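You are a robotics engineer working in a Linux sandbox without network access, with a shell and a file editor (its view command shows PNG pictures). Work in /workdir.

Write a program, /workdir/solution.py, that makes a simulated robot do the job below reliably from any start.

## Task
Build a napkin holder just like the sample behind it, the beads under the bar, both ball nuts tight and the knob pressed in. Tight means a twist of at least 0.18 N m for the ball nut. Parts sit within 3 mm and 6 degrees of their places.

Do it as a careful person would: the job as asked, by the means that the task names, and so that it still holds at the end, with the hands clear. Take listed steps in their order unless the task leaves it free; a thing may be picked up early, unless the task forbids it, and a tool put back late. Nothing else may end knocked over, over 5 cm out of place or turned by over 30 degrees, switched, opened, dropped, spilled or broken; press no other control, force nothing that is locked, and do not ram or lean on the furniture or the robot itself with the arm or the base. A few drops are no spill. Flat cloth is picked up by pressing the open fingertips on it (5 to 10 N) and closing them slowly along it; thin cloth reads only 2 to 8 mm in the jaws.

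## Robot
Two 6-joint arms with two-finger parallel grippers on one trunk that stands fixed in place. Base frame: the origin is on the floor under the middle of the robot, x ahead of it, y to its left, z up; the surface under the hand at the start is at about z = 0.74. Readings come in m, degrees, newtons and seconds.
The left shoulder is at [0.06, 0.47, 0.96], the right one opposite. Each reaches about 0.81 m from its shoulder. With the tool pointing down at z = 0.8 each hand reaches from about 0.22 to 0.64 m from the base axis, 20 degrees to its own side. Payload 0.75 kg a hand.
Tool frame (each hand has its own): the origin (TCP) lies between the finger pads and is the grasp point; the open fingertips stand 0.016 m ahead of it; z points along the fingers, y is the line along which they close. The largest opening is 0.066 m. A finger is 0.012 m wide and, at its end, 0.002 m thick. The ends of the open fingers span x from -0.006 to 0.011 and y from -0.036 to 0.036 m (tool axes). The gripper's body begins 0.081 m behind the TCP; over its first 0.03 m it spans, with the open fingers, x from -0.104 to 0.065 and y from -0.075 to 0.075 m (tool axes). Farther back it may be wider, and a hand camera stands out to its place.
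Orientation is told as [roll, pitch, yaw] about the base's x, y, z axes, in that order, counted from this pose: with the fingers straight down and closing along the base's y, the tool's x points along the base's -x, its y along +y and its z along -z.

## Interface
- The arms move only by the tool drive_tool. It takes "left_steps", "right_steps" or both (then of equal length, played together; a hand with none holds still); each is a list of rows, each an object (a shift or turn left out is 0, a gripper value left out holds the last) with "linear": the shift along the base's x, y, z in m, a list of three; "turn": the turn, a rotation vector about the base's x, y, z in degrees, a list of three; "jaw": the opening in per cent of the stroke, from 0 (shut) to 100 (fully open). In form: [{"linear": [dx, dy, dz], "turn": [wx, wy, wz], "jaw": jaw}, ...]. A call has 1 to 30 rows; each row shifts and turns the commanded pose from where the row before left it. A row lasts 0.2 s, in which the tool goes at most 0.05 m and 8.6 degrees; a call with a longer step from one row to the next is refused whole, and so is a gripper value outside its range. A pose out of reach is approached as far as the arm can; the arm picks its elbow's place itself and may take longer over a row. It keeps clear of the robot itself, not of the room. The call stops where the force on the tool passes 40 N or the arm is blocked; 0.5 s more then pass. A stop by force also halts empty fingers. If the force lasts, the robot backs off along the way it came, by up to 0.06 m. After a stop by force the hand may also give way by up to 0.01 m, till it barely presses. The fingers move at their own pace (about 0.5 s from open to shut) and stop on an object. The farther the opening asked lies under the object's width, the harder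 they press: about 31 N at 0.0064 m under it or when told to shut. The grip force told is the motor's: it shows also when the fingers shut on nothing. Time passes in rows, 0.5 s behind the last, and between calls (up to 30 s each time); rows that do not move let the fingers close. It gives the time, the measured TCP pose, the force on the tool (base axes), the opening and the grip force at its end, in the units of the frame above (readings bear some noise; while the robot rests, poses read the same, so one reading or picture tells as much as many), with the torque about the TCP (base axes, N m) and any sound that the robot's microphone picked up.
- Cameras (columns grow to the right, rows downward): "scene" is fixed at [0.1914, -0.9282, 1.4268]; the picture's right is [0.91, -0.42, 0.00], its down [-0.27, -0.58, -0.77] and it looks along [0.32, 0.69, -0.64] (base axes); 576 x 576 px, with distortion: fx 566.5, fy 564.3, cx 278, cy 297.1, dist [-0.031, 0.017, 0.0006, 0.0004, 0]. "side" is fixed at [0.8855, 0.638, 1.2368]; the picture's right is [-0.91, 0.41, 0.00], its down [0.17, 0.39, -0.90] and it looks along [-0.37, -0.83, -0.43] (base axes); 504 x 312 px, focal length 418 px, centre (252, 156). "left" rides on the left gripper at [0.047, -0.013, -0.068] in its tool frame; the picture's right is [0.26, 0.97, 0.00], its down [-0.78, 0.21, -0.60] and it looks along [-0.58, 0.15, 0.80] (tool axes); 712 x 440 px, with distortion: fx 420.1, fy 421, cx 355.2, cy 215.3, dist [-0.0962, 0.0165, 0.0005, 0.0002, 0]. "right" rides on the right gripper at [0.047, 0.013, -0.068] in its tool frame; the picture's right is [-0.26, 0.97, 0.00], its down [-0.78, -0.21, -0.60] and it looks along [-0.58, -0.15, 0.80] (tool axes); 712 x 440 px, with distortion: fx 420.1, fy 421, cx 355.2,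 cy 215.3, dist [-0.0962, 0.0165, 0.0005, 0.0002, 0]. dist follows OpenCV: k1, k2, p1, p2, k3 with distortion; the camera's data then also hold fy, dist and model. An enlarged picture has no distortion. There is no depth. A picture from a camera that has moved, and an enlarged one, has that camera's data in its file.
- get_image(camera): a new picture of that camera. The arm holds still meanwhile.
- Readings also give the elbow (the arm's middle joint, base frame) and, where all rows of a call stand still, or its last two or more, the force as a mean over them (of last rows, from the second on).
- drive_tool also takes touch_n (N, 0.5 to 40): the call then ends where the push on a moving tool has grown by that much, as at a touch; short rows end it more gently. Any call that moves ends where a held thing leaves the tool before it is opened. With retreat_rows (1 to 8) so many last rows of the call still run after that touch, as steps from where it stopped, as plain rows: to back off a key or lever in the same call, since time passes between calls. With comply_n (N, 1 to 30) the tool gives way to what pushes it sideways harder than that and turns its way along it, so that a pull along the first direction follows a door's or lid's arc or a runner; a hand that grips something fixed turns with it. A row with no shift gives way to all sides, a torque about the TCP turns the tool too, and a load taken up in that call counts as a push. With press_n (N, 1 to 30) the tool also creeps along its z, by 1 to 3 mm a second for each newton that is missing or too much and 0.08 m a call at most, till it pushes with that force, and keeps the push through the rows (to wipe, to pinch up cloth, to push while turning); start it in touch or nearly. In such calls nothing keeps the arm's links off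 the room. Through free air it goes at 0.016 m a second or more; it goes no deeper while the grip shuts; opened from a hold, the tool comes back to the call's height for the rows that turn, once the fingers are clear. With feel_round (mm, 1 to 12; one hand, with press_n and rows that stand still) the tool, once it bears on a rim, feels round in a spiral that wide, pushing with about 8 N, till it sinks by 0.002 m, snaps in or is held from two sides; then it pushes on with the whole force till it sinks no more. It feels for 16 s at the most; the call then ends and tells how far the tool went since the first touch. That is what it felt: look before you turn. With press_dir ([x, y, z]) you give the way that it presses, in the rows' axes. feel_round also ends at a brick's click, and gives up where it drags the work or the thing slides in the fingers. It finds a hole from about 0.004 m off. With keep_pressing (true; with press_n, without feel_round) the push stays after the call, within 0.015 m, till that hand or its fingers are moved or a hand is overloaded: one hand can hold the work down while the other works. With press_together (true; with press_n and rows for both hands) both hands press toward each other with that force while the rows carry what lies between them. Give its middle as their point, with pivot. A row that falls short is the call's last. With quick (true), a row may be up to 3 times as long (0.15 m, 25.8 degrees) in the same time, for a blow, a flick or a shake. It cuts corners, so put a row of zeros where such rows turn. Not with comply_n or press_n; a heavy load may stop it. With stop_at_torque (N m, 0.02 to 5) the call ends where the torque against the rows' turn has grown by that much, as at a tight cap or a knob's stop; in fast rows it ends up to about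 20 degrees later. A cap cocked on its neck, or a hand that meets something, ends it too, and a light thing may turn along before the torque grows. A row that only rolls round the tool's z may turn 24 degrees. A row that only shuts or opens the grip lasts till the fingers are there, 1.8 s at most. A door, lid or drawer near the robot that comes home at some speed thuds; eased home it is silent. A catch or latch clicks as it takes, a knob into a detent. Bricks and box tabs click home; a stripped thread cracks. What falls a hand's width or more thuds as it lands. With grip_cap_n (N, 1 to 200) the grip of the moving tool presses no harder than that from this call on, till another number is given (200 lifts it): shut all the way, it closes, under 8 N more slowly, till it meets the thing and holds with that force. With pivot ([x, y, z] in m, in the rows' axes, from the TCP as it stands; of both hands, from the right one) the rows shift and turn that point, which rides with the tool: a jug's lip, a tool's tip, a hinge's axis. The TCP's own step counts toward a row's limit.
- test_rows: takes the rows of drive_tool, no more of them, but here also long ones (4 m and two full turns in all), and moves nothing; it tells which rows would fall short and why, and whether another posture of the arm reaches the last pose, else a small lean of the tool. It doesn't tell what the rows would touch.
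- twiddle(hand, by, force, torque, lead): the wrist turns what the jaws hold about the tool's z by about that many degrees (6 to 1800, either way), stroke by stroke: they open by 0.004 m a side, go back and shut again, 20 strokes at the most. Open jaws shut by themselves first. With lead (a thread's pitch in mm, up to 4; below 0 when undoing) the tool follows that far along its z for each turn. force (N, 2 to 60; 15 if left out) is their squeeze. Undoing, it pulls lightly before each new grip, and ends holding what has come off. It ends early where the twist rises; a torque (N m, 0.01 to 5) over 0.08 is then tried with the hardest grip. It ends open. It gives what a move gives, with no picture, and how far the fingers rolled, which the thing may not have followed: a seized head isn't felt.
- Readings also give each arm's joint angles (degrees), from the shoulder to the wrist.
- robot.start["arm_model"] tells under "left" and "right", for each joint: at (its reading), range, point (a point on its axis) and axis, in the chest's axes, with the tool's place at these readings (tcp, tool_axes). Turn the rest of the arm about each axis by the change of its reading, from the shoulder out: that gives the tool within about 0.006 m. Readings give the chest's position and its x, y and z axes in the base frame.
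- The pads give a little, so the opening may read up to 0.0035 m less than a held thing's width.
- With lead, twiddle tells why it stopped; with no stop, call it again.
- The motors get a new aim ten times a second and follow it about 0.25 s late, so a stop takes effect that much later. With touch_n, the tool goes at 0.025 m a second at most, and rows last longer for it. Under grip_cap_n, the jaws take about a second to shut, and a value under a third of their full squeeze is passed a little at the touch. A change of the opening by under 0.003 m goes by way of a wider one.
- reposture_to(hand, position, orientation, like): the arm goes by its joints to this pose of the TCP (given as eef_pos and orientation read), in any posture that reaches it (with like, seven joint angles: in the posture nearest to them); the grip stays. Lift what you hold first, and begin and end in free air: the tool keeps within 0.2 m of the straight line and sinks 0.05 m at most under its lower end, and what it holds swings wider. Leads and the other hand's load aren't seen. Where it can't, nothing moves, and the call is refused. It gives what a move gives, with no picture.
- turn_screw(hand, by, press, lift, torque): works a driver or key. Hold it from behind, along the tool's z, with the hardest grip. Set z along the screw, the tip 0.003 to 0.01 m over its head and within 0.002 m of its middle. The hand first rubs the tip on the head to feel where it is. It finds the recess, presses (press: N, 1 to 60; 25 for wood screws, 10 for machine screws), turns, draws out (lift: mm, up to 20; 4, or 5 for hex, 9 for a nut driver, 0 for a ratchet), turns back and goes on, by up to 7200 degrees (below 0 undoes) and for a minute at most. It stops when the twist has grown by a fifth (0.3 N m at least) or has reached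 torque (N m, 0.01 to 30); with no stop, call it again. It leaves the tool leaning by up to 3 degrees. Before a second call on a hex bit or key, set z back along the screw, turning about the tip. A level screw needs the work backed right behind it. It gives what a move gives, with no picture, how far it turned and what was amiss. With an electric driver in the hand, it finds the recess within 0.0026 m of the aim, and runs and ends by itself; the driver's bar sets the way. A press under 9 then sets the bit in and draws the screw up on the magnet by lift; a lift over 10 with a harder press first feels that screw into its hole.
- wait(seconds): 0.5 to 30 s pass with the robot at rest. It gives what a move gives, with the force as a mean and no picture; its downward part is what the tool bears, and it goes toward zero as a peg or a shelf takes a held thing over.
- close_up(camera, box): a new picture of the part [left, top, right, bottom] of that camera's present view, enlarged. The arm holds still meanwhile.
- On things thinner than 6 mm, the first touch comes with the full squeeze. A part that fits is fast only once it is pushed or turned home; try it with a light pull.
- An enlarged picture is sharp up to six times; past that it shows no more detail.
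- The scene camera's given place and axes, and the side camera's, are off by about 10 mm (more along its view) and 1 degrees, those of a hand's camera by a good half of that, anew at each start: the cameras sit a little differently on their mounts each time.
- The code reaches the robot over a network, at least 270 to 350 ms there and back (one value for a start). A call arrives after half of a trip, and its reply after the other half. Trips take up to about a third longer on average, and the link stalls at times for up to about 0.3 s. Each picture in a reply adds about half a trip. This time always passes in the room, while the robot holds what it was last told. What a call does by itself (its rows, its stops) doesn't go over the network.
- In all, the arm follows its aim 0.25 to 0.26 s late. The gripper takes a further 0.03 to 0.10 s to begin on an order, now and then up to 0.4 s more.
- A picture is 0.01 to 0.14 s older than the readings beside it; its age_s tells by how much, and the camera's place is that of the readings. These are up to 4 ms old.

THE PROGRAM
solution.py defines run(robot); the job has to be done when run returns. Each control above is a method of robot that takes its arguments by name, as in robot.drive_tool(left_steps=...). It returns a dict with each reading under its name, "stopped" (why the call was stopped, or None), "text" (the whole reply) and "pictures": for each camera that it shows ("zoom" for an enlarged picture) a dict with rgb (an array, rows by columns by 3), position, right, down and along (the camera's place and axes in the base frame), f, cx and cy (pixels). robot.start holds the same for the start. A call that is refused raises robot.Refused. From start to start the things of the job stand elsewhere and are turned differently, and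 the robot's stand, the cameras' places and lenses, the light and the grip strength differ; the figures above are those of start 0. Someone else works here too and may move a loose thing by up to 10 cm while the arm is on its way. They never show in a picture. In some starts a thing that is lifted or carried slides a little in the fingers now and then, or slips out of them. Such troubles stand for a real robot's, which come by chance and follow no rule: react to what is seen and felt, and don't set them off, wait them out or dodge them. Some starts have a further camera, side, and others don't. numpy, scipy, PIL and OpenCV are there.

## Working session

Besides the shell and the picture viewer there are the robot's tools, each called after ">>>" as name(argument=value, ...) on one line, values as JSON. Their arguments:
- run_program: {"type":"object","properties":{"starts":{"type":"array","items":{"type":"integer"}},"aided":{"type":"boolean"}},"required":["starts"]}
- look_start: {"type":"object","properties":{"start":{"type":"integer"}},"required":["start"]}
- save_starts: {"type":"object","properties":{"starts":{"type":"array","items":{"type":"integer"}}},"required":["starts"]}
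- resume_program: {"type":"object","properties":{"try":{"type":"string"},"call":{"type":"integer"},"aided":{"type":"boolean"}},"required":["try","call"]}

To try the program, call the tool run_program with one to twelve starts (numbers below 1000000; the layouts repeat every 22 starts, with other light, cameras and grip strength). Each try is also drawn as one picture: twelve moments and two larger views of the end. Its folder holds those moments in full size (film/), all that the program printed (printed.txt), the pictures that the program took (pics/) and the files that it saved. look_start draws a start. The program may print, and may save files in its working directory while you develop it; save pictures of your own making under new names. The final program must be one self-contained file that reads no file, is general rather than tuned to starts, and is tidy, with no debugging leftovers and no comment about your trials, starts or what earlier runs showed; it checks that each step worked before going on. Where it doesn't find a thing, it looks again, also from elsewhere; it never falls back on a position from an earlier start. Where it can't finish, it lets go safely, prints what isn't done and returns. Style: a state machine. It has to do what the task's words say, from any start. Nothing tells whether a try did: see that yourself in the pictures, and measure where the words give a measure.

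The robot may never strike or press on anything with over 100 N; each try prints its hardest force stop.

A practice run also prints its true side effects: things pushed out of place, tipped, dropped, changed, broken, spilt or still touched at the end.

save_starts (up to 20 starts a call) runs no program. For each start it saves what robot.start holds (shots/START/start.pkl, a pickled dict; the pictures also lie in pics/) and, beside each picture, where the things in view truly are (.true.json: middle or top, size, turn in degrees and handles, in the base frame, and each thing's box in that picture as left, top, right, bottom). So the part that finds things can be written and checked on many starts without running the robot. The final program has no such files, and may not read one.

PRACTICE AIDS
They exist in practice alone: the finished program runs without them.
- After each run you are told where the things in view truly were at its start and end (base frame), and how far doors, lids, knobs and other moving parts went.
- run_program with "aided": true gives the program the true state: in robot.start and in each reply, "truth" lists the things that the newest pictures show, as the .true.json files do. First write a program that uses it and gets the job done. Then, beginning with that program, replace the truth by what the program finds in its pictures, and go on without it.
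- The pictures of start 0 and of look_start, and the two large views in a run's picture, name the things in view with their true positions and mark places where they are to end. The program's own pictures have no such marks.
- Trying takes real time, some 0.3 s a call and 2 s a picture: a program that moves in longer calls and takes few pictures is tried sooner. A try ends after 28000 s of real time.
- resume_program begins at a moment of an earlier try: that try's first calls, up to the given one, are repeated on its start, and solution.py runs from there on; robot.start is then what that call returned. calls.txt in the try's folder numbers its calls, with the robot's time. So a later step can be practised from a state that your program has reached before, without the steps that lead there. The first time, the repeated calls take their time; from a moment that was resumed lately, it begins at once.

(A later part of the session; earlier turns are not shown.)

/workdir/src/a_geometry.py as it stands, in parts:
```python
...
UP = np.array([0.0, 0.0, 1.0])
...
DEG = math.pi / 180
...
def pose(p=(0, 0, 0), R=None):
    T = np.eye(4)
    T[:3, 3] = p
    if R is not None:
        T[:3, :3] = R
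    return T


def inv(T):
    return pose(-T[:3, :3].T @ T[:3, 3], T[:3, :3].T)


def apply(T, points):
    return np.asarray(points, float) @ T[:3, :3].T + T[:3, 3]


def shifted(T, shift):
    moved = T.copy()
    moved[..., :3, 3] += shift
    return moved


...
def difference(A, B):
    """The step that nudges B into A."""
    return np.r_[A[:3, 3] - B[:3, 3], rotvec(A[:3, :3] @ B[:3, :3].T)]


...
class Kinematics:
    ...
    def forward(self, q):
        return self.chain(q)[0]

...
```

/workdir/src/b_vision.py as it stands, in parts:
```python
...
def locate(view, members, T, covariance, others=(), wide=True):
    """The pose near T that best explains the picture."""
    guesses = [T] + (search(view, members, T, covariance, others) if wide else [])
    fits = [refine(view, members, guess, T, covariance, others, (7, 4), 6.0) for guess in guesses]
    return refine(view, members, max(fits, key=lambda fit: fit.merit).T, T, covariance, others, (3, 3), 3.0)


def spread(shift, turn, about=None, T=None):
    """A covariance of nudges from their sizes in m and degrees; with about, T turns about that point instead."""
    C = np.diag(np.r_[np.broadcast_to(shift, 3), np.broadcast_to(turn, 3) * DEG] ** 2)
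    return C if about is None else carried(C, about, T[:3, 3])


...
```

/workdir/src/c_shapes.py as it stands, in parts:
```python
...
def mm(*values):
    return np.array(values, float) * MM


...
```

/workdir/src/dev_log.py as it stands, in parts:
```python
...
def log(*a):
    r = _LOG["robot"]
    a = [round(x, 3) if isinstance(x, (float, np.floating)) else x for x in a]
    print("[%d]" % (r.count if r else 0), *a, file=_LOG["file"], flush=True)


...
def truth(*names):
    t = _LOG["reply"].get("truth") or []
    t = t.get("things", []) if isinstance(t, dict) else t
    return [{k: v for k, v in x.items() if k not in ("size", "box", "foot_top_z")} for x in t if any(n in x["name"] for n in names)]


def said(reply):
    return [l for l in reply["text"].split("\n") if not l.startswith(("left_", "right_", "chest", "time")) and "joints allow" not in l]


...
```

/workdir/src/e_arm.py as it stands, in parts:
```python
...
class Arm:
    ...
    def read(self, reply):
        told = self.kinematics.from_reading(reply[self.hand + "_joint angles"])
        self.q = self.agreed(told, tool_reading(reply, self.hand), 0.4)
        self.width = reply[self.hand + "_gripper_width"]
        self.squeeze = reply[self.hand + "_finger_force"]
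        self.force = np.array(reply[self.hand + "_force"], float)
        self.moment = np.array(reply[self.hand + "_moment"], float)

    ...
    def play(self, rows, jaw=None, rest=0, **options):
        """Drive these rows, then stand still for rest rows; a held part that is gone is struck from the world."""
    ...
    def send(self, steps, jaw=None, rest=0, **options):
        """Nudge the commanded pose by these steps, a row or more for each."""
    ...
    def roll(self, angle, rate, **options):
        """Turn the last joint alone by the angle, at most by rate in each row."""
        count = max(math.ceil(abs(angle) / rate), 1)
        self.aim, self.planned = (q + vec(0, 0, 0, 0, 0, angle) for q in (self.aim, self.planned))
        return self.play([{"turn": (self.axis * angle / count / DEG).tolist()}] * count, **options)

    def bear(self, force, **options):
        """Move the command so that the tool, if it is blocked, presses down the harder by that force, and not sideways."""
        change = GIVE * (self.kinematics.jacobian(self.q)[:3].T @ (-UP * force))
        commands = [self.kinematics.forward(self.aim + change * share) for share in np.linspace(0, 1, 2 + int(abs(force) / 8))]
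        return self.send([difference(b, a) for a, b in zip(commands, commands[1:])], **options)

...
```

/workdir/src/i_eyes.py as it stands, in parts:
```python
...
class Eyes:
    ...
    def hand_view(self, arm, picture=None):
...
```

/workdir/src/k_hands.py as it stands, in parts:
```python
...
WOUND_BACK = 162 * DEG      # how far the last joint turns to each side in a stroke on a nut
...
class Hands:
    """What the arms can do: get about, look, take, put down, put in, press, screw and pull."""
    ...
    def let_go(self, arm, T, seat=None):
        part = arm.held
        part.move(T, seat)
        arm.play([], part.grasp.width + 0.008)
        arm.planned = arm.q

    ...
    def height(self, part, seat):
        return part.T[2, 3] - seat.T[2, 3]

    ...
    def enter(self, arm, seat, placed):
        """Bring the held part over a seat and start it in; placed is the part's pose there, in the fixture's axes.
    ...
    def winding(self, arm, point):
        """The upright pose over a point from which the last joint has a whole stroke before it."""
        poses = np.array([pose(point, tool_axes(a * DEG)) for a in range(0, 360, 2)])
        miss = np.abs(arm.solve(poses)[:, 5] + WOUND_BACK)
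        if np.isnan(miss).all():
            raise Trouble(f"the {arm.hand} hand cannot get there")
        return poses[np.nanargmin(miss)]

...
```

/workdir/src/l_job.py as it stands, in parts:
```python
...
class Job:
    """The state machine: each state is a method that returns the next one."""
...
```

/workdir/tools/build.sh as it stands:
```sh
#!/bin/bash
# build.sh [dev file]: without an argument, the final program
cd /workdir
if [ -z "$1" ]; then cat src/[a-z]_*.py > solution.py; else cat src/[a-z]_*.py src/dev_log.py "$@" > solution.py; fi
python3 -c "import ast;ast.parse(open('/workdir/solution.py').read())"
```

```bash
cd /workdir; grep -v "STATE\|settle\|stops so far'\|go right\|go left" runs/020_start6/out.txt | sed "s/'name': //g; s/'centre': //g; s/'yaw': /y/g; s/'tilt': /t/g; s/holder //g" | cut -c1-260 | head -120
```

```text
[559] MOVE ball nut right 0.0/0.0 True [ 0.27 -0.25  0.77] [ 0.38 -0.15  0.85]
[562] look right
[562] refind ball nut 0.92 1.00/64 [-7.65 -4.62 -0.06 -0.01 -0.    0.06]
[567] down [-0.27  0.71 -0.21  0.17  0.18 -0.05] [0.9 0.5 0.5]
[568] grip 23.4 22.3 [-0.42  0.89 -0.71  0.39  0.11 -0.19] [1.  0.3 3.9]
[571] look right
[571] hold ball nut [(0.97, 46)] [ 0.54 -0.2  -1.47 -0.19  3.72  0.03]
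[573] look right
[573] hold ball nut [(0.9, 46)] [ 0.46  0.1  -0.62  0.11 -0.29 -0.01]
[575] sink [ 0.93  1.17 -1.77] [1.9 1.1 2.8] 0.0
[576] sink [ 0.34  0.3  -4.53] [1.7 1.9 4.2] 2.5
[576] on [0.34 0.3  6.97] [1.7 1.9 4.2]
[577] turned [-2.73 -1.15  4.47] [ 1.  -0.7  4.1]
[580] back q6 -160.9 tcp [-3.79 -2.82  8.98] F [-1.5 -1.2  0.1] M [ 0.04 -0.01 -0.06] w 32.6/0 [{'base', [0.374, -0.067, 0.796], y100.0, t0}]
[580] [{'base', [0.374, -0.067, 0.796], 'size': [0.196, 0.156, 0.111], y100.0, t0, 'foot_top_z': [0.74, 0.851]}, {'teal bead', [0.388, -0.145, 0.766], 'size': [0.019, 0.018, 0.012], y111.0, t0, 'foot_top_z': [0.76, 0.772]}, {'teal bead', [0.36, 0.012, 0.766], 
[583] rolled False q6 161.2 tcp [-4.26 -2.85  8.25] F [-0.6 -1.1 -0.1] M [ 0.12 -0.04  0.07] w 23.0/22 [{'base', [0.374, -0.067, 0.796], y100.0, t0}]
[586] back q6 -160.8 tcp [-3.86 -2.76  7.72] F [-0.8  0.  -0.6] M [ 0.03 -0.05 -0.06] w 32.6/0 [{'base', [0.374, -0.067, 0.796], y100.0, t0}]
[589] rolled False q6 161.2 tcp [-4.57 -2.24  7.52] F [ 1.  -0.1 -0.7] M [-0.03  0.09  0.06] w 22.7/22 [{'base', [0.373, -0.067, 0.796], y100.0, t0}]
[592] back q6 -160.7 tcp [-4.34 -1.93  7.5 ] F [ 0.7  1.7 -0.4] M [-0.01  0.06 -0.09] w 32.8/0 [{'base', [0.373, -0.067, 0.796], y100.0, t0}]
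[595] rolled False q6 161.2 tcp [-4.82 -2.02  7.4 ] F [-0.2  0.8  0.3] M [0.03 0.07 0.05] w 23.1/22 [{'base', [0.373, -0.067, 0.796], y100.0, t0}]
[598] back q6 -160.7 tcp [-4.24 -2.15  6.9 ] F [-0.2 -0.1 -0.1] M [ 0.03 -0.04 -0.06] w 32.9/0 [{'base', [0.373, -0.067, 0.796], y100.0, t0}]
[601] rolled False q6 161.3 tcp [-5.02 -1.85  6.84] F [ 0.6  0.7 -0.3] M [ 0.05 -0.01  0.06] w 23.0/22 [{'base', [0.373, -0.067, 0.796], y99.0, t0}]
[604] back q6 -161.0 tcp [-5.01 -1.99  6.83] F [-0.7 -0.7 -0.4] M [ 0.08 -0.04 -0.07] w 32.6/0 [{'base', [0.373, -0.068, 0.796], y100.0, t0}]
[607] rolled False q6 161.6 tcp [-4.63 -2.92  5.91] F [ 1.1 -0.4 -0.8] M [ 0.   -0.19  0.01] w 23.1/22 [{'base', [0.373, -0.068, 0.796], y100.0, t0}]
[610] back q6 -161.1 tcp [-5.3  -3.38  6.4 ] F [-1.  -0.4  0.1] M [-0.04  0.08 -0.02] w 32.9/0 [{'base', [0.373, -0.068, 0.796], y100.0, t0}]
[612]   ! right stopped in row 13 (right hand): the torque grew by the amount asked; the commanded pose is now the measured one {'stopped in row 13 (right hand)': 'the torque grew by the amount asked; the commanded pose is now the measured one'} [-1.1 -0.4  0.
[613] rolled True q6 59.3 tcp [-5.42 -2.96  6.35] F [-1.1 -0.4  0.3] M [ 0.14 -0.14 -0.17] w 23.1/22 [{'base', [0.373, -0.068, 0.796], y99.0, t0}]
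[617] gripped q6 -161.7 tcp [-5.97 -3.29  1.62] F [ 3.7  2.1 -0.6] M [ 0.    0.   -0.09] w 23.0/22 [{'base', [0.373, -0.068, 0.796], y99.0, t0}]
[619] tw q6 -156.7 tcp [-6.84 -3.31  1.41] F [1.  1.2 0.4] M [ 0.09 -0.05  0.14] w 22.9/22 [{'base', [0.372, -0.068, 0.796], y99.0, t0}]
[621] tw q6 -150.7 tcp [-6.78 -3.8   1.37] F [ 2.4  2.4 -0.6] M [-0.02  0.09  0.13] w 22.9/22 [{'base', [0.372, -0.068, 0.796], y99.0, t0}]
[623] tw q6 -144.7 tcp [-6.72 -3.78  1.57] F [1.  1.6 0.2] M [-0.07  0.07  0.21] w 22.9/21 [{'base', [0.372, -0.068, 0.796], y99.0, t0}]
[625] tw q6 -139.0 tcp [-7.11 -3.7   1.29] F [1.8 2.8 0.3] M [0.05 0.12 0.24] w 23.0/22 [{'base', [0.372, -0.068, 0.796], y98.0, t0}]
[627] tw q6 -132.7 tcp [-8.22 -3.24  1.02] F [ 0.4  1.8 -0.6] M [0.01 0.14 0.26] w 23.0/22 [{'base', [0.371, -0.067, 0.796], y98.0, t0}]
[629] tw q6 -126.7 tcp [-7.85 -3.09  1.48] F [0.8 1.2 0.5] M [0.02 0.03 0.21] w 23.4/23 [{'base', [0.371, -0.067, 0.796], y97.0, t0}]
[631] tw q6 -120.7 tcp [-8.12 -3.35  1.53] F [1.4 1.  0. ] M [0.02 0.08 0.2 ] w 23.5/22 [{'base', [0.371, -0.067, 0.796], y97.0, t0}]
[634] tw q6 -114.5 tcp [-7.43 -4.33  1.09] F [1.4 0.4 2.4] M [0.14 0.02 0.27] w 23.3/22 [{'base', [0.371, -0.067, 0.796], y97.0, t0}]
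[636] tw q6 -108.2 tcp [-7.2  -5.35  0.82] F [ 1.5 -0.5  2.4] M [0.1  0.   0.11] w 22.6/22 [{'base', [0.371, -0.067, 0.796], y97.0, t0}]
[638] tw q6 -102.1 tcp [-6.44 -6.46  0.8 ] F [-1.  -2.1  0.9] M [ 0.13 -0.08  0.14] w 22.3/22 [{'base', [0.371, -0.067, 0.796], y97.0, t0}]
[640] tw q6 -96.3 tcp [-5.91 -7.58  0.85] F [-1.  -2.5  1.8] M [ 0.25 -0.11  0.19] w 22.0/22 [{'base', [0.371, -0.067, 0.796], y97.0, t0}]
[642] tw q6 -90.3 tcp [-8.84 -5.61  0.8 ] F [-4.1 -3.3  1.9] M [ 0.23 -0.15  0.31] w 21.7/22 [{'base', [0.371, -0.064, 0.796], y95.0, t0}]
[644] tw q6 -84.4 tcp [-9.63 -4.15  1.11] F [-4.2 -3.9 -0.4] M [ 0.28 -0.22  0.33] w 21.7/22 [{'base', [0.373, -0.062, 0.796], y92.0, t0}]
[646] tw q6 -78.7 tcp [-11.44  -3.32   0.67] F [-3.1 -2.2  0.1] M [ 0.12 -0.13  0.3 ] w 21.7/22 [{'base', [0.375, -0.061, 0.796], y91.0, t0}]
[649] tw q6 -72.7 tcp [-11.75  -3.63   0.61] F [-3.4 -2.7  8.5] M [ 0.21 -0.08  0.45] w 22.2/22 [{'base', [0.375, -0.061, 0.796], y91.0, t0}]
[651] tw q6 -66.5 tcp [-12.37  -4.32   0.72] F [-4.4 -3.  11.1] M [ 0.13 -0.13  0.23] w 21.6/22 [{'base', [0.375, -0.061, 0.796], y91.0, t0}]
[653] tw q6 -59.9 tcp [-12.51  -6.08   0.59] F [-6.9 -4.7 11.4] M [ 0.12 -0.07  0.19] w 20.2/22 [{'base', [0.375, -0.06, 0.796], y91.0, t0}]
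[655] tw q6 -54.1 tcp [-13.25  -6.83   0.69] F [-7.8 -6.6  9.1] M [ 0.18 -0.1   0.28] w 19.3/22 [{'base', [0.375, -0.06, 0.796], y91.0, t0}]
[657] tw q6 -48.0 tcp [-12.8   -7.2    0.73] F [-4.9 -2.9 13. ] M [0.   0.02 0.2 ] w 18.8/22 [{'base', [0.377, -0.059, 0.796], y91.0, t0}]
[659] tw q6 -42.3 tcp [-13.91  -8.07   0.58] F [-5.5 -4.7 13.8] M [0.07 0.1  0.23] w 17.5/22 [{'base', [0.377, -0.059, 0.796], y91.0, t0}]
[661] tw q6 -36.3 tcp [-13.68  -7.88   0.64] F [-6.3 -7.9 10.6] M [ 0.14 -0.08  0.2 ] w 15.5/22 [{'base', [0.378, -0.057, 0.796], y91.0, t0}]
[668] look right base 0.30/195/-1 rack 0.91/208/21
[670] look right base 0.27/186/-1 rack 0.85/262/8
[670] [{'base', [0.38, -0.056, 0.796], y93.0, t0}]
[670] MOVE ball nut right 0.9/1.3 True [ 0.27 -0.37  0.77] [0.35 0.01 0.85]
[672] look right
[672] refind ball nut 0.91 1.00/64 [-8.25 -4.17 -0.1   0.    0.   -0.01]
[678] down [-0.57  0.62 -0.05 -0.1  -0.06 -0.34] [1.7 0.1 1.2]
[679] grip 23.1 22.6 [-0.29  0.52 -0.47 -0.03 -0.36 -0.15] [ 0.9 -0.3  1.6]
[683] look right
[683] hold ball nut [(0.94, 46)] [ 0.67 -0.19 -1.53 -0.23  2.13  0.03]
[685] look right
[685] hold ball nut [(0.92, 46)] [ 0.31  0.05 -0.5   0.09  2.73 -0.01]
[692] sink [-1.47 -0.07 -5.94] [ 6.2  9.7 -0.2] 0.0
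[692] on [-1.47 -0.07  5.56] [ 6.2  9.7 -0.2]
[693] turned [-3.93  1.5   5.82] [ 3.4  5.4 -0.9]
[696] back q6 -161.3 tcp [-0.82 -0.49 12.69] F [ 1.2  2.3 -1.8] M [ 0.   -0.07 -0.03] w 33.0/0 [{'base', [0.38, -0.055, 0.796], y92.0, t0}]
[696] [{'base', [0.38, -0.055, 0.796], 'size': [0.196, 0.156, 0.111], y92.0, t0, 'foot_top_z': [0.74, 0.851]}, {'teal bead', [0.382, -0.135, 0.766], 'size': [0.019, 0.018, 0.012], y103.0, t0, 'foot_top_z': [0.76, 0.772]}, {'teal bead', [0.377, 0.024, 0.766], '
[699] rolled False q6 161.0 tcp [-4.08  1.01 12.61] F [ 2.8  5.3 -1.6] M [ 0.04 -0.04  0.03] w 0.0/16 [{'base', [0.38, -0.055, 0.796], y92.0, t0}]
[702] back q6 -160.8 tcp [-3.58 -1.   12.56] F [-0.1 -1.7 -1.6] M [ 0.05 -0.08 -0.05] w 33.0/0 [{'base', [0.38, -0.055, 0.796], y92.0, t0}]
[705] rolled False q6 161.3 tcp [-3.98  0.99 12.83] F [ 5.3  7.5 -0.5] M [-0.05  0.04  0.  ] w 0.3/17 [{'base', [0.38, -0.055, 0.796], y92.0, t0}]
[708] back q6 -161.2 tcp [-3.59 -1.08 12.  ] F [-0.8 -0.1 -1.7] M [ 0.05 -0.06 -0.06] w 32.9/0 [{'base', [0.38, -0.055, 0.796], y92.0, t0}]
[711] rolled False q6 161.0 tcp [-4.36  1.97 12.67] F [ 5.2  7.9 -0.4] M [-0.02  0.01  0.04] w 0.0/17 [{'base', [0.38, -0.055, 0.796], y92.0, t0}]
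[714] back q6 -160.7 tcp [-3.98 -1.07 14.66] F [-2.  -3.2 -1.5] M [ 0.01 -0.04 -0.02] w 33.1/0 [{'base', [0.38, -0.055, 0.796], y92.0, t0}]
[717] rolled False q6 160.8 tcp [-4.14  1.41 13.24] F [ 6.4  8.8 -1.4] M [0.01 0.06 0.1 ] w 0.1/18 [{'base', [0.38, -0.055, 0.796], y92.0, t0}]
[720] back q6 -160.7 tcp [-3.36  1.28 12.7 ] F [ 3.7  6.9 -0.5] M [-0.09 -0.02  0.  ] w 33.3/0 [{'base', [0.38, -0.055, 0.796], y92.0, t0}]
[723] rolled False q6 161.2 tcp [-4.38  1.68 12.79] F [ 6.1  9.8 -1.1] M [-0.02  0.03  0.05] w 0.0/18 [{'base', [0.38, -0.055, 0.796], y92.0, t0}]
[726] back q6 -161.1 tcp [-3.84 -0.76 13.97] F [ 0.2  1.  -1.1] M [-0.08  0.03  0.  ] w 32.8/0 [{'base', [0.38, -0.055, 0.796], y92.0, t0}]
[729] rolled False q6 161.3 tcp [-5.17  0.98 13.09] F [ 1.   1.6 -1.1] M [0.01 0.01 0.05] w 0.0/17 [{'base', [0.38, -0.055, 0.796], y92.0, t0}]
[732] back q6 -161.0 tcp [-1.52 -1.68 13.92] F [ 0.  -1.  -0.4] M [-0.04 -0.02 -0.04] w 33.0/0 [{'base', [0.38, -0.055, 0.796], y92.0, t0}]
[735] rolled False q6 160.8 tcp [-4.76  1.74 12.51] F [ 6.  10.5 -0.5] M [-0.03  0.03  0.04] w 0.1/18 [{'base', [0.38, -0.055, 0.796], y92.0, t0}]
[738] back q6 -160.9 tcp [-3.62  0.5  13.63] F [ 1.5  1.8 -1.3] M [ 0.04 -0.05 -0.02] w 33.0/0 [{'base', [0.38, -0.055, 0.796], y92.0, t0}]
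[741] rolled False q6 161.2 tcp [-4.98  1.52 12.53] F [ 5.7  9.1 -0.7] M [-0.01  0.05  0.03] w 0.0/17 [{'base', [0.38, -0.055, 0.796], y92.0, t0}]
[744] back q6 -160.8 tcp [-3.51  1.39 12.89] F [ 5.  8. -1.] M [-0.01 -0.02 -0.03] w 33.0/0 [{'base', [0.38, -0.055, 0.796], y92.0, t0}]
[747] rolled False q6 160.8 tcp [-5.17  1.01 12.84] F [ 1.   0.5 -1.5] M [ 0.08 -0.02  0.05] w 0.0/18 [{'base', [0.38, -0.055, 0.796], y92.0, t0}]
[750] back q6 -160.8 tcp [-3.42 -0.13 12.02] F [ 0.   0.3 -1.5] M [ 0.03 -0.06 -0.03] w 32.8/0 [{'base', [0.38, -0.055, 0.796], y92.0, t0}]
[753] rolled False q6 160.9 tcp [-5.46  0.49 12.56] F [ 0.3  3.3 -1.2] M [ 0.05 -0.05  0.07] w 0.1/18 [{'base', [0.38, -0.055, 0.796], y92.0, t0}]
[756] back q6 -161.0 tcp [-3.62  0.95 12.79] F [ 4.7  8.6 -0.2] M [-0.06  0.   -0.05] w 32.9/0 [{'base', [0.38, -0.055, 0.796], y92.0, t0}]
[759] rolled False q6 161.1 tcp [-4.61  1.9  13.21] F [ 4.8  8.9 -0.2] M [0.   0.06 0.07] w 0.0/17 [{'base', [0.38, -0.055, 0.796], y92.0, t0}]
[762] back q6 -160.7 tcp [-3.95  0.49 13.3 ] F [ 2.   3.2 -0.1] M [ 0.02 -0.05 -0.07] w 32.9/0 [{'base', [0.38, -0.055, 0.796], y92.0, t0}]
[765] rolled False q6 161.1 tcp [-4.12  1.45 12.78] F [ 5.4  7.5 -0.5] M [0.   0.05 0.04] w 0.0/17 [{'base', [0.38, -0.055, 0.796], y92.0, t0}]
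[769] gripped q6 -161.4 tcp [-3.84  0.77 13.09] F [ 6.4 10.4  0.2] M [-0.08  0.   -0.07] w 0.0/17 [{'base', [0.38, -0.055, 0.796], y92.0, t0}]
[771] ['stops so far: 1, the hardest at 40 N']
[772] level 0.20 False q6 -121.8 tcp [-3.98 -2.18  9.25] F [1.8 1.5 0.1] M [-0.04  0.05  0.02] w 0.0/17 [{'base', [0.38, -0.055, 0.796], y92.0, t0}]
[774] eased q6 -125.9 tcp [-4.47 -2.95  9.35] F [-3.7 -6.1  0.2] M [ 0.04 -0.05 -0.04] w 0.0/17 [{'base', [0.38, -0.055, 0.796], y92.0, t0}]
[775] ['stops so far: 1, the hardest at 40 N']
[776] level 0.25 False q6 -86.8 tcp [-2.9  -2.95  9.2 ] F [0.8 1.  0.2] M [0.   0.04 0.07] w 0.0/18 [{'base', [0.38, -0.055, 0.796], y92.0, t0}]
[778] eased q6 -91.2 tcp [-3.17 -3.13  9.22] F [-4.6 -6.1 -0.4] M [ 0.   -0.05 -0.01] w 0.0/17 [{'base', [0.38, -0.055, 0.796], y92.0, t0}]
[779] ['stops so far: 1, the hardest at 40 N']
[780] level 0.30 False q6 -51.8 tcp [-2.93 -3.92 11.33] F [-3.  -5.3 -0.8] M [ 0.   -0.04  0.07] w 0.0/17 [{'base', [0.38, -0.055, 0.796], y92.0, t0}]
[782] eased q6 -56.0 tcp [-2.29 -2.5  10.14] F [3.1 2.9 0.8] M [-0.06  0.03 -0.05] w 0.0/17 [{'base', [0.38, -0.055, 0.796], y92.0, t0}]
[783] ['stops so far: 1, the hardest at 40 N']
[784] level 0.35 False q6 -16.8 tcp [-3.15 -2.79  8.38] F [3.1 2.6 1.6] M [0.   0.08 0.07] w 0.0/17 [{'base', [0.38, -0.055, 0.796], y92.0, t0}]
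[786] eased q6 -21.0 tcp [-2.82 -2.19 10.16] F [3.4 3.7 1.3] M [-0.09 -0.04 -0.02] w 0.0/18 [{'base', [0.38, -0.055, 0.796], y92.0, t0}]
[791] look right base 0.36/185/-1 rack 0.94/194/5
[793] look right base 0.29/190/-1 rack 0.84/255/1
[793] [{'base', [0.38, -0.055, 0.796], y92.0, t0}]
[793] MOVE knob right 0.2/0.2 True [ 0.27 -0.32  0.76] [ 0.37 -0.07  0.78]
[795] look right
[795] refind knob 0.55 0.62/62 [-5.53 -3.8  -0.19  0.51 -3.53  0.05]
[795]   other 0.99 0.72 0.72/72 [-8.23 -4.48 -0.07  0.03  0.13 -0.34]
[799] down [-0.86  0.31 -0.61  0.18 -0.03 -0.36] [0.1 0.2 1.7]
[800] grip 20.4 22.5 [-1.23 -0.05 -0.72  0.11  0.08 -0.32] [ 0.9 -1.   2.3]
[803] look right base 0.32/88/-1
[803] hold knob [(0.81, 59)] [-1.39 -0.34  0.19 -0.17 -5.62 -0.02]
[805] look right base 0.29/111/-1
[805] hold knob [(0.81, 58)] [-0.33  0.09 -0.14 -0.45 -1.15 -0.05]
[809] sink [ 0.21  0.16 -1.08] [-0.3 -1.1  7.7] 0.0
[813] look right base 0.29/110/-1
[813] hold knob [(0.83, 59)] [ 0.14  0.05 -0.07 -0.03  0.39 -0.01]
[819] sink [ 0.5   1.06 -0.4 ] [1.6 1.2 3.6] 0.0
[820] sink [ 0.44  1.06 -0.81] [2.2 2.  9. ] 2.5
```

```bash
cat > /workdir/exp/n2.py <<'E'

RESUME = ("019_start6", 559, "choose")


def peek(job, arm, tag):
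    view = job.eyes.hand_view(arm)
    part = job.seat.part
    T = pose(apply(arm.T, mm(0, 0, 5)))
    fit = locate(view, part.members, T, spread((0.003, 0.003, 0.003), (0.3, 0.3, 0.3)), (), True)
    b = truth("base")
    log(tag, "q6 %.1f" % (arm.q[5] / DEG), "tcp", (arm.T - job.seat.T)[:3, 3] * 1e3, "nut %.2f" % fit.support, apply(inv(arm.T), fit.T[:3, 3]) * 1e3, "F", arm.force, "M", arm.moment, "w %.1f" % (arm.width * 1e3), b and (b[0]["centre"][:2], b[0]["yaw"]))


def twist(arm, angle, rate, limit):
    aim = arm.aim
    r = arm.roll(angle, rate, stop_at_torque=limit)
    log("  twist", limit, bool(r["stopped"]), "%.1f" % ((arm.q[5] - aim[5]) / DEG), arm.moment, arm.force, "w %.1f" % (arm.width * 1e3))
    if r["stopped"]:
        arm.aim = arm.q
        arm.axis = arm.kinematics.forward(arm.q)[:3, 2]
        arm.send([difference(arm.kinematics.forward(np.r_[aim[:5], arm.q[5] - 2 * DEG]), arm.kinematics.forward(arm.q))])
    return bool(r["stopped"])


def start_nut(self, arm, seat):
    nut = arm.held
    R = self.winding(arm, seat.T[:3, 3] + UP * seat.entries[0])[:3, :3]
    placed = pose(seat.T[:3, 3], R @ nut.local[:3, :3])
    self.enter(arm, seat, inv(seat.fixture.T) @ placed)
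    arm.roll(WOUND_BACK - arm.q[5], 20 * DEG)
    self.let_go(arm, shifted(seat.T, UP * self.height(nut, seat)), seat)
Hands.start_nut = start_nut


def screw(job):
    arm, seat, hands = job.arm, job.seat, job.hands
    for k in range(12):
        arm.roll(-WOUND_BACK - arm.q[5], 23.5 * DEG)
        peek(job, arm, "back")
        arm.play([], 0.0)
        done = twist(arm, WOUND_BACK - arm.q[5], 20 * DEG, 0.1)
        arm.play([], 0.033)
        if done:
            break
    for level in (0.14, 0.18, 0.22, 0.22, 0.26, 0.30, 0.34):
        arm.roll(-60 * DEG - arm.q[5], 23.5 * DEG)
        arm.play([], 0.0)
        arm.play([], 0.033)
        arm.roll(-90 * DEG, 23.5 * DEG)
        arm.play([], 0.0)
        peek(job, arm, "gripped")
        arm.bear(4)
        twist(arm, 40 * DEG, 2 * DEG, level)
        peek(job, arm, "after")
        arm.bear(-4)
        arm.play([], 0.033)
    arm.roll(-100 * DEG - arm.q[5], 23.5 * DEG)
    for torque in (0.25,):
        r = job.robot.twiddle(hand=arm.hand, by=60, force=30, torque=torque, lead=1.0)
        arm.read(r)
        log(said(r))
        peek(job, arm, "twiddled")
    return None
Job.screw = screw
Job.shift_base = lambda job: (setattr(job.planner, "pulls", lambda: []), job.choose)[1]
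PATIENCE = 1
E
cd /workdir; tools/build.sh exp/n2.py
```

```text
(no output)
```

>>> resume_program(try="019_start6", call=559, aided=true)

```text
start 6: the program ran to its end; ended at 1346 s after 140 calls; force stops 0; side effects: none; picture: runs/021_start6/film.png
truly, at the start (base frame, m): holder base middle [0.406, -0.067, 0.796], turned 84.0 degrees; teal bead middle [0.288, 0.305, 0.762], turned -123.0 degrees; teal bead middle [0.306, 0.263, 0.762], turned -90.0 degrees; teal weight bar middle [0.476, -0.313, 0.762], turned -89.0 degrees; name plate middle [0.521, 0.235, 0.774], turned -90.0 degrees; dark spindle middle [0.451, 0.319, 0.786], turned -90.0 degrees; dark spindle middle [0.451, 0.151, 0.786], turned -90.0 degrees; dark spindle middle [0.381, 0.263, 0.786], turned -90.0 degrees; dark spindle middle [0.381, 0.207, 0.786], turned -90.0 degrees; pale spindle middle [0.451, 0.263, 0.786], turned -90.0 degrees; pale spindle middle [0.451, 0.207, 0.786], turned -90.0 degrees; pale spindle middle [0.381, 0.319, 0.786], turned -90.0 degrees; pale spindle middle [0.381, 0.151, 0.786], turned -90.0 degrees; top rail middle [0.561, -0.342, 0.755], turned -55.0 degrees; top rail middle [0.349, -0.385, 0.762], turned 74.0 degrees; brass collar middle [0.29, -0.006, 0.744], turned -122.0 degrees
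truly, at the end (base frame, m): holder base middle [0.362, -0.059, 0.796], turned 90.0 degrees; teal bead middle [0.363, 0.02, 0.766], turned -44.0 degrees; teal weight bar middle [0.362, -0.06, 0.778], turned -90.0 degrees; name plate middle [0.433, -0.059, 0.778], turned -90.0 degrees; dark spindle middle [0.423, 0.02, 0.79], turned -83.0 degrees; dark spindle middle [0.302, -0.14, 0.79], turned 166.0 degrees; dark spindle middle [0.422, -0.139, 0.79], turned -75.0 degrees; dark spindle middle [0.302, 0.02, 0.79], turned -135.0 degrees; pale spindle middle [0.331, 0.02, 0.79], turned -74.0 degrees; pale spindle middle [0.332, -0.14, 0.79], turned -17.0 degrees; pale spindle middle [0.393, 0.02, 0.79], turned -75.0 degrees; pale spindle middle [0.393, -0.139, 0.79], turned -30.0 degrees; top rail middle [0.362, 0.021, 0.826], turned 0.0 degrees; top rail middle [0.363, -0.139, 0.826], turned 0.0 degrees; brass collar middle [0.363, -0.139, 0.836], turned -170.0 degrees; brass collar middle [0.362, 0.02, 0.836], turned 100.0 degrees
```

```bash
cd /workdir; grep -v "STATE\|settle\|stops so far'\|go right\|go left\|  ! " runs/021_start6/out.txt | cut -c1-420 | head -120
```

```text
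[559] MOVE ball nut right 0.0/0.0 True [ 0.27 -0.25  0.77] [ 0.38 -0.15  0.85]
[562] look right
[562] refind ball nut 0.91 1.00/64 [-7.89 -4.57 -0.07 -0.01  0.    0.03]
[565] down [-0.38  0.85 -0.28  0.07  0.08  0.05] [1.2 0.6 1.4]
[566] grip 23.6 21.8 [-1.24  0.04 -1.09 -0.17  0.26 -0.05] [ 0.7 -0.3  2.1]
[569] look right
[569] hold ball nut [(0.92, 46)] [ 1.26 -0.14 -1.2  -0.16  3.79  0.03]
[571] look right
[571] hold ball nut [(0.88, 47)] [ 0.62  0.06 -0.79  0.04  1.45 -0.01]
[574] sink [0.57 1.25 0.67] [1.9 0.4 8.4] 0.0
[578] look right
[578] hold ball nut [(0.93, 48)] [-0.05 -0.   -0.71 -0.23  1.04  0.02]
[583] sink [ 0.23 -0.5  -1.02] [1.2 0.6 1.7] 0.0
[584] sink [ 0.21 -0.43 -2.36] [2.5 0.  1.9] 2.5
[585] sink [-0.33 -0.9  -4.  ] [1.5 0.5 4.1] 5.0
[589] back q6 -160.9 tcp [-3.66 -3.14  6.81] nut 0.94 [1.13 0.28 0.36] F [ 0.7 -0.1  0. ] M [-0.03  0.02 -0.03] w 32.8 ([0.374, -0.068], 100.0)
[591]   twist 0.1 False 322.4 [0.02 0.14 0.1 ] [-0.1 -1.5 -0.3] w 22.6
[594] back q6 -161.3 tcp [-4.   -2.74  5.98] nut 0.95 [-0.51  0.61  0.49] F [0.7 0.5 0.1] M [-0.02  0.   -0.05] w 32.8 ([0.373, -0.068], 99.0)
[596]   twist 0.1 False 322.8 [ 0.03 -0.15  0.04] [-2.  -1.5 -0.6] w 23.1
[599] back q6 -161.0 tcp [-4.3  -2.97  5.21] nut 0.95 [-0.87  0.74  0.89] F [0.8 1.  1.3] M [ 0.01  0.   -0.04] w 32.8 ([0.373, -0.069], 99.0)
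[601]   twist 0.1 False 323.0 [0.09 0.03 0.03] [-1.4 -0.1 -0.2] w 22.9
[604] back q6 -161.2 tcp [-5.28 -3.94  4.7 ] nut 0.93 [0.18 0.53 1.16] F [ 0.4 -0.3 -0.7] M [-0.01  0.01 -0.04] w 33.2 ([0.373, -0.069], 99.0)
[606]   twist 0.1 False 323.1 [0.13 0.03 0.08] [ 0.2  0.  -0.5] w 22.9
[609] back q6 -161.7 tcp [-4.85 -2.66  4.86] nut 0.96 [-0.65  1.46  2.29] F [ 0.4 -0.7 -0.8] M [-0.02  0.04 -0.07] w 32.9 ([0.373, -0.069], 99.0)
[611]   twist 0.1 False 323.0 [0.06 0.01 0.03] [ 1.8  1.5 -0.2] w 22.9
[614] back q6 -161.5 tcp [-4.74 -2.4   5.16] nut 0.92 [-0.44  2.11  3.35] F [ 1.4  0.8 -0.5] M [ 0.01 -0.05 -0.01] w 32.9 ([0.373, -0.069], 99.0)
[616]   twist 0.1 True 215.3 [ 0.12 -0.07 -0.18] [-2.  -1.3 -0.3] w 22.8
[624] gripped q6 -149.6 tcp [ 1.96 -2.38 17.98] nut 0.89 [-0.81  0.36 15.41] F [-3.2 -5.   0.3] M [ 0.05 -0.02  0.  ] w 22.4 ([0.375, -0.069], 100.0)
[626]   twist 0.14 True 26.8 [ 0.07 -0.01 -0.05] [-0.9 -0.9  0.9] w 0.1
[628] after q6 -125.0 tcp [ 6.33 -3.9  12.77] nut 0.52 [-0.36  0.49  5.  ] F [6.7 2.3 3.1] M [-0.09  0.   -0.04] w 0.1 ([0.371, -0.067], 97.0)
[636] gripped q6 -149.9 tcp [-1.7   2.89 13.54] nut 0.00 [-1.88 -1.13  3.77] F [0.8 1.5 0.3] M [-0.1   0.05 -0.06] w 0.0 ([0.365, -0.06], 92.0)
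[638]   twist 0.18 False 39.5 [0.05 0.02 0.08] [-0.3 -1.4 -0.1] w 0.0
[639] after q6 -110.1 tcp [-0.42 -0.58 11.  ] nut 0.00 [-1.82 -1.11  3.73] F [-0.3 -1.4 -0.1] M [0.05 0.02 0.08] w 0.0 ([0.365, -0.06], 92.0)
[647] gripped q6 -150.4 tcp [-1.51  2.86 13.3 ] nut 0.00 [-3.35 -1.43  6.29] F [ 1.8  1.6 -0.5] M [-0.05  0.04 -0.07] w 0.0 ([0.363, -0.059], 90.0)
[649]   twist 0.22 False 39.6 [-0.02  0.06  0.01] [2.6 2.1 0.9] w 0.0
[650] after q6 -109.9 tcp [ 1.01 -0.75 11.82] nut 0.00 [-1.82 -1.11  3.74] F [2.6 2.1 0.9] M [-0.02  0.06  0.01] w 0.0 ([0.363, -0.059], 90.0)
[658] gripped q6 -150.6 tcp [-0.84  3.6  13.86] nut 0.00 [-3.35 -1.42  6.29] F [3.2 2.7 0. ] M [-0.04  0.05 -0.04] w 0.0 ([0.363, -0.059], 90.0)
[660]   twist 0.22 False 39.2 [0.   0.04 0.06] [ 0.6 -0.1 -0.2] w 0.0
[661] after q6 -110.5 tcp [ 0.06 -0.82 11.85] nut 0.42 [ 1.79 -0.72  3.03] F [ 0.6 -0.1 -0.2] M [0.   0.04 0.06] w 0.0 ([0.363, -0.059], 90.0)
[669] gripped q6 -149.8 tcp [-1.42  4.27 13.53] nut 0.00 [-3.38 -1.43  6.32] F [3.3 3.1 0.4] M [-0.05  0.   -0.01] w 0.0 ([0.363, -0.059], 90.0)
[671]   twist 0.26 False 39.4 [ 0.05  0.05 -0.01] [2.1 2.3 0.4] w 0.0
[672] after q6 -109.9 tcp [ 0.26 -0.06 12.43] nut 0.00 [-3.32 -1.42  6.28] F [2.1 2.3 0.4] M [ 0.05  0.05 -0.01] w 0.0 ([0.363, -0.059], 90.0)
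[680] gripped q6 -150.3 tcp [-0.91  3.7  15.56] nut 0.00 [-3.35 -1.43  6.29] F [ 0.1  0.6 -1.4] M [ 0.03 -0.05 -0.01] w 0.0 ([0.362, -0.059], 90.0)
[682]   twist 0.3 False 39.6 [0.04 0.05 0.05] [ 3.2  2.9 -0.3] w 0.0
[683] after q6 -109.9 tcp [ 0.62 -0.48 12.89] nut 0.43 [-0.1   0.35  5.2 ] F [ 3.2  2.9 -0.3] M [0.04 0.05 0.05] w 0.0 ([0.362, -0.059], 90.0)
[691] gripped q6 -150.3 tcp [-1.74  3.09 14.8 ] nut 0.00 [-3.38 -1.44  6.32] F [-1.1 -0.2 -0.8] M [ 0.04 -0.02 -0.02] w 0.0 ([0.362, -0.059], 90.0)
[693]   twist 0.34 False 39.3 [ 0.06 -0.02  0.04] [ 0.8 -0.8 -0.2] w 0.0
[694] after q6 -110.2 tcp [-0.24 -0.15 12.77] nut 0.00 [-3.32 -1.42  6.28] F [ 0.8 -0.8 -0.2] M [ 0.06 -0.02  0.04] w 0.0 ([0.362, -0.059], 90.0)
[698] ['stops so far: 1, the hardest at 40 N', 'fingers rolled: 0.0', 'strokes: 0', 'stopped: the jaws are shut, and hold nothing']
[699] twiddled q6 -99.7 tcp [-0.16 -1.19 13.91] nut 0.39 [0.39 1.52 5.57] F [-0.7 -0.7 -2. ] M [0.01 0.01 0.01] w 0.0 ([0.362, -0.059], 90.0)
```

```bash
cd /workdir; python tools/t_calls.py 021_start6 55 70 x | cut -c1-230; echo;  python tools/t_calls.py 020_start6 51 60 | cut -c1-200; python tools/t_calls.py 020_start6 71 76 | cut -c1-200;
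```

```text
56 r 1 cmd [0. 0. 0.] [0 0 0] got [ 0.2 -0.9  0. ] q [  43.2   32.7   81.8    3.6   73.  -161.6] F [-1.3 -1.8 -0.2] w22.7 t1217.2 
     ["right joints allow a turn about the tool's z of: [330.0, -10.0]", 'stops so far: 1, the hardest at 40 N']
57 r 17 cmd [0. 0. 0.] [ -38.5   -9.  -321.2] got [-1.   0.   0.1] q [43.2 32.7 81.8  3.7 73.3 53.3] F [-2.  -1.3 -0.3] w22.8 t1223.1 stopped in row 12 (right hand): the torque grew by the amount asked; the commanded pose is now t
     ["right joints allow a turn about the tool's z of: [120.0, -220.0]", 'stops so far: 1, the hardest at 40 N', 'stopped in row 12 (right hand): the torque grew by the amount asked; the commanded pose is now the measured one']
58 r 1 cmd [ 5.5  4.3 10.6] [ 1.4 -1.4  2.1] got [ 1.3  0.2 -0.1] q [43.2 32.7 81.8  3.6 73.1 51.2] F [-1.8 -0.1 -3.9] w22.8 t1224.3 
     ["right joints allow a turn about the tool's z of: [120.0, -220.0]", 'stops so far: 1, the hardest at 40 N']
59 r 1 cmd [0. 0. 0.] [0 0 0] got [1.2 1.6 2.4] q [43.2 32.7 81.3  3.6 73.3 50.9] F [ 0.2  0.5 -1.2] w32.7 t1225.5 
     ["right joints allow a turn about the tool's z of: [120.0, -220.0]", 'stops so far: 1, the hardest at 40 N']
60 r 5 cmd [0. 0. 0.] [ 12.7   3.1 110.1] got [1.2 2.3 9.5] q [ 42.9  32.8  79.2   4.6  75.9 -60.3] F [-4.5 -3.8 -0.4] w32.7 t1227.3 
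     ["right joints allow a turn about the tool's z of: [230.0, -110.0]", 'stops so far: 1, the hardest at 40 N']
61 r 1 cmd [0. 0. 0.] [0 0 0] got [ 0.3 -0.2  0. ] q [ 42.8  32.9  79.1   4.6  76.  -60.7] F [-5.1 -3.9  0.2] w22.8 t1228.5 
     ["right joints allow a turn about the tool's z of: [230.0, -110.0]", 'stops so far: 1, the hardest at 40 N']
62 r 1 cmd [0. 0. 0.] [0 0 0] got [-0.3  0.4  0. ] q [ 42.8  32.9  79.1   4.8  76.  -60.7] F [-1.  -0.2 -1. ] w33.1 t1230.2 
     ["right joints allow a turn about the tool's z of: [230.0, -110.0]", 'stops so far: 1, the hardest at 40 N']
63 r 4 cmd [0. 0. 0.] [10.3  2.5 89.4] got [ 3.1 -2.7  0.4] q [  43.    33.3   78.2    3.    77.  -149.1] F [-3.1 -3.6 -0.7] w33.1 t1231.8 
     ["right joints allow a turn about the tool's z of: [320.0, -20.0]", 'stops so far: 1, the hardest at 40 N']
64 r 1 cmd [0. 0. 0.] [0 0 0] got [ 0.5 -0.6  0.5] q [  43.    33.5   77.8    2.8   77.4 -149.7] F [-3.2 -5.   0.3] w22.4 t1233.0 
     ["right joints allow a turn about the tool's z of: [320.0, -20.0]", 'stops so far: 1, the hardest at 40 N']
66 r 1 cmd [-0.8 -0.9 -2.9] [-0.3  0.3  0. ] got [0.1 0.  0. ] q [  43.    33.5   77.8    2.7   77.4 -149.7] F [-0.7 -2.4  6.3] w22.4 t1234.6 
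     ["right joints allow a turn about the tool's z of: [320.0, -20.0]", 'stops so far: 1, the hardest at 40 N']
67 r 20 cmd [0. 0. 0.] [ -4.8  -1.3 -39.7] got [ 4.6 -2.7 -0.4] q [  42.5   33.6   77.6    2.6   77.3 -122.8] F [-0.9 -0.9  0.9] w0.1 t1240.3 stopped in row 15 (right hand): the held thing left the tool; the commanded pose is now 
     ["right joints allow a turn about the tool's z of: [290.0, -50.0]", 'stops so far: 1, the hardest at 40 N', 'stopped in row 15 (right hand): the held thing left the tool; the commanded pose is now the measured one']
68 r 1 cmd [-7.3  5.  -4.9] [ 2.3 -1.1  2.2] got [-0.1  1.4 -4.9] q [  42.4   32.5   80.4    3.    73.2 -124.9] F [6.7 2.3 3.1] w0.1 t1241.4 
     ["right joints allow a turn about the tool's z of: [300.0, -50.0]", 'stops so far: 1, the hardest at 40 N']
70 r 1 cmd [0.9 1.  2.9] [ 0.3 -0.3 -0. ] got [-0.4 -0.3  0. ] q [  42.4   32.4   80.6    3.2   73.2 -125.1] F [5.3 1.2 0. ] w0.1 t1243.0 
     ["right joints allow a turn about the tool's z of: [300.0, -50.0]", 'stops so far: 1, the hardest at 40 N']

52 r 1 cmd [0. 0. 0.] [0 0 0] got [ 0.4  0.1 -0.2] q [  43.6   31.    84.4    2.6   69.5 -161.3] F [1.  1.8 3. ] w23.0 t1204.1 
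53 r 17 cmd [0. 0. 0.] [ -24.6   -3.  -322.3] got [-0.9  0.4  0.1] q [43.5 31.  84.4  2.9 69.7 59.3] F [-1.1 -0.4  0.3] w23.1 t1209.4 stopped in row 13 (right hand): the torque grew by the amount aske
55 r 1 cmd [0. 0. 0.] [0 0 0] got [-0.4  0.3  0. ] q [43.5 31.  84.4  3.1 69.7 58.7] F [-0.6 -0.1 -1.3] w32.9 t1211.1 
56 r 10 cmd [0. 0. 0.] [ 15.6   0.7 220.2] got [ 0.1  0.1 -5.1] q [  43.5   31.    85.5    3.1   67.9 -161.3] F [ 1.7  1.9 -1.6] w32.9 t1213.9 
57 r 1 cmd [0. 0. 0.] [0 0 0] got [-0.1 -0.9  0. ] q [  43.5   30.9   85.5    3.    68.1 -161.7] F [ 3.7  2.1 -0.6] w23.0 t1215.1 
59 r 5 cmd [0. 0. 0.] [-0.4 -0.  -6. ] got [-0.5  0.2  0.1] q [  43.5   30.9   85.6    3.2   68.2 -156.7] F [1.  1.2 0.4] w22.9 t1217.4 
71 r 5 cmd [0. 0. 0.] [-0.4 -0.  -6. ] got [-0.3 -0.3  0.1] q [  43.8   30.7   85.9    2.7   68.  -120.7] F [1.4 1.  0. ] w23.5 t1231.3 
73 r 4 cmd [-2.4 -2.5 -7.1] [-0.7  0.7  0. ] got [ 0.2 -0.2 -0.2] q [  43.8   30.7   86.     2.6   68.  -120.4] F [ 0.3 -0.4 -0.6] w23.5 t1233.4 
74 r 5 cmd [0. 0. 0.] [-0.5 -0.1 -6. ] got [ 0.6 -0.8 -0.2] q [  43.7   30.7   86.     2.6   67.9 -114.5] F [1.4 0.4 2.4] w23.3 t1235.2 
76 r 5 cmd [0. 0. 0.] [-0.5 -0.1 -6. ] got [ 0.2 -0.9  0. ] q [  43.7   30.7   86.1    2.3   67.9 -108.2] F [ 1.5 -0.5  2.4] w22.6 t1237.6 
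```

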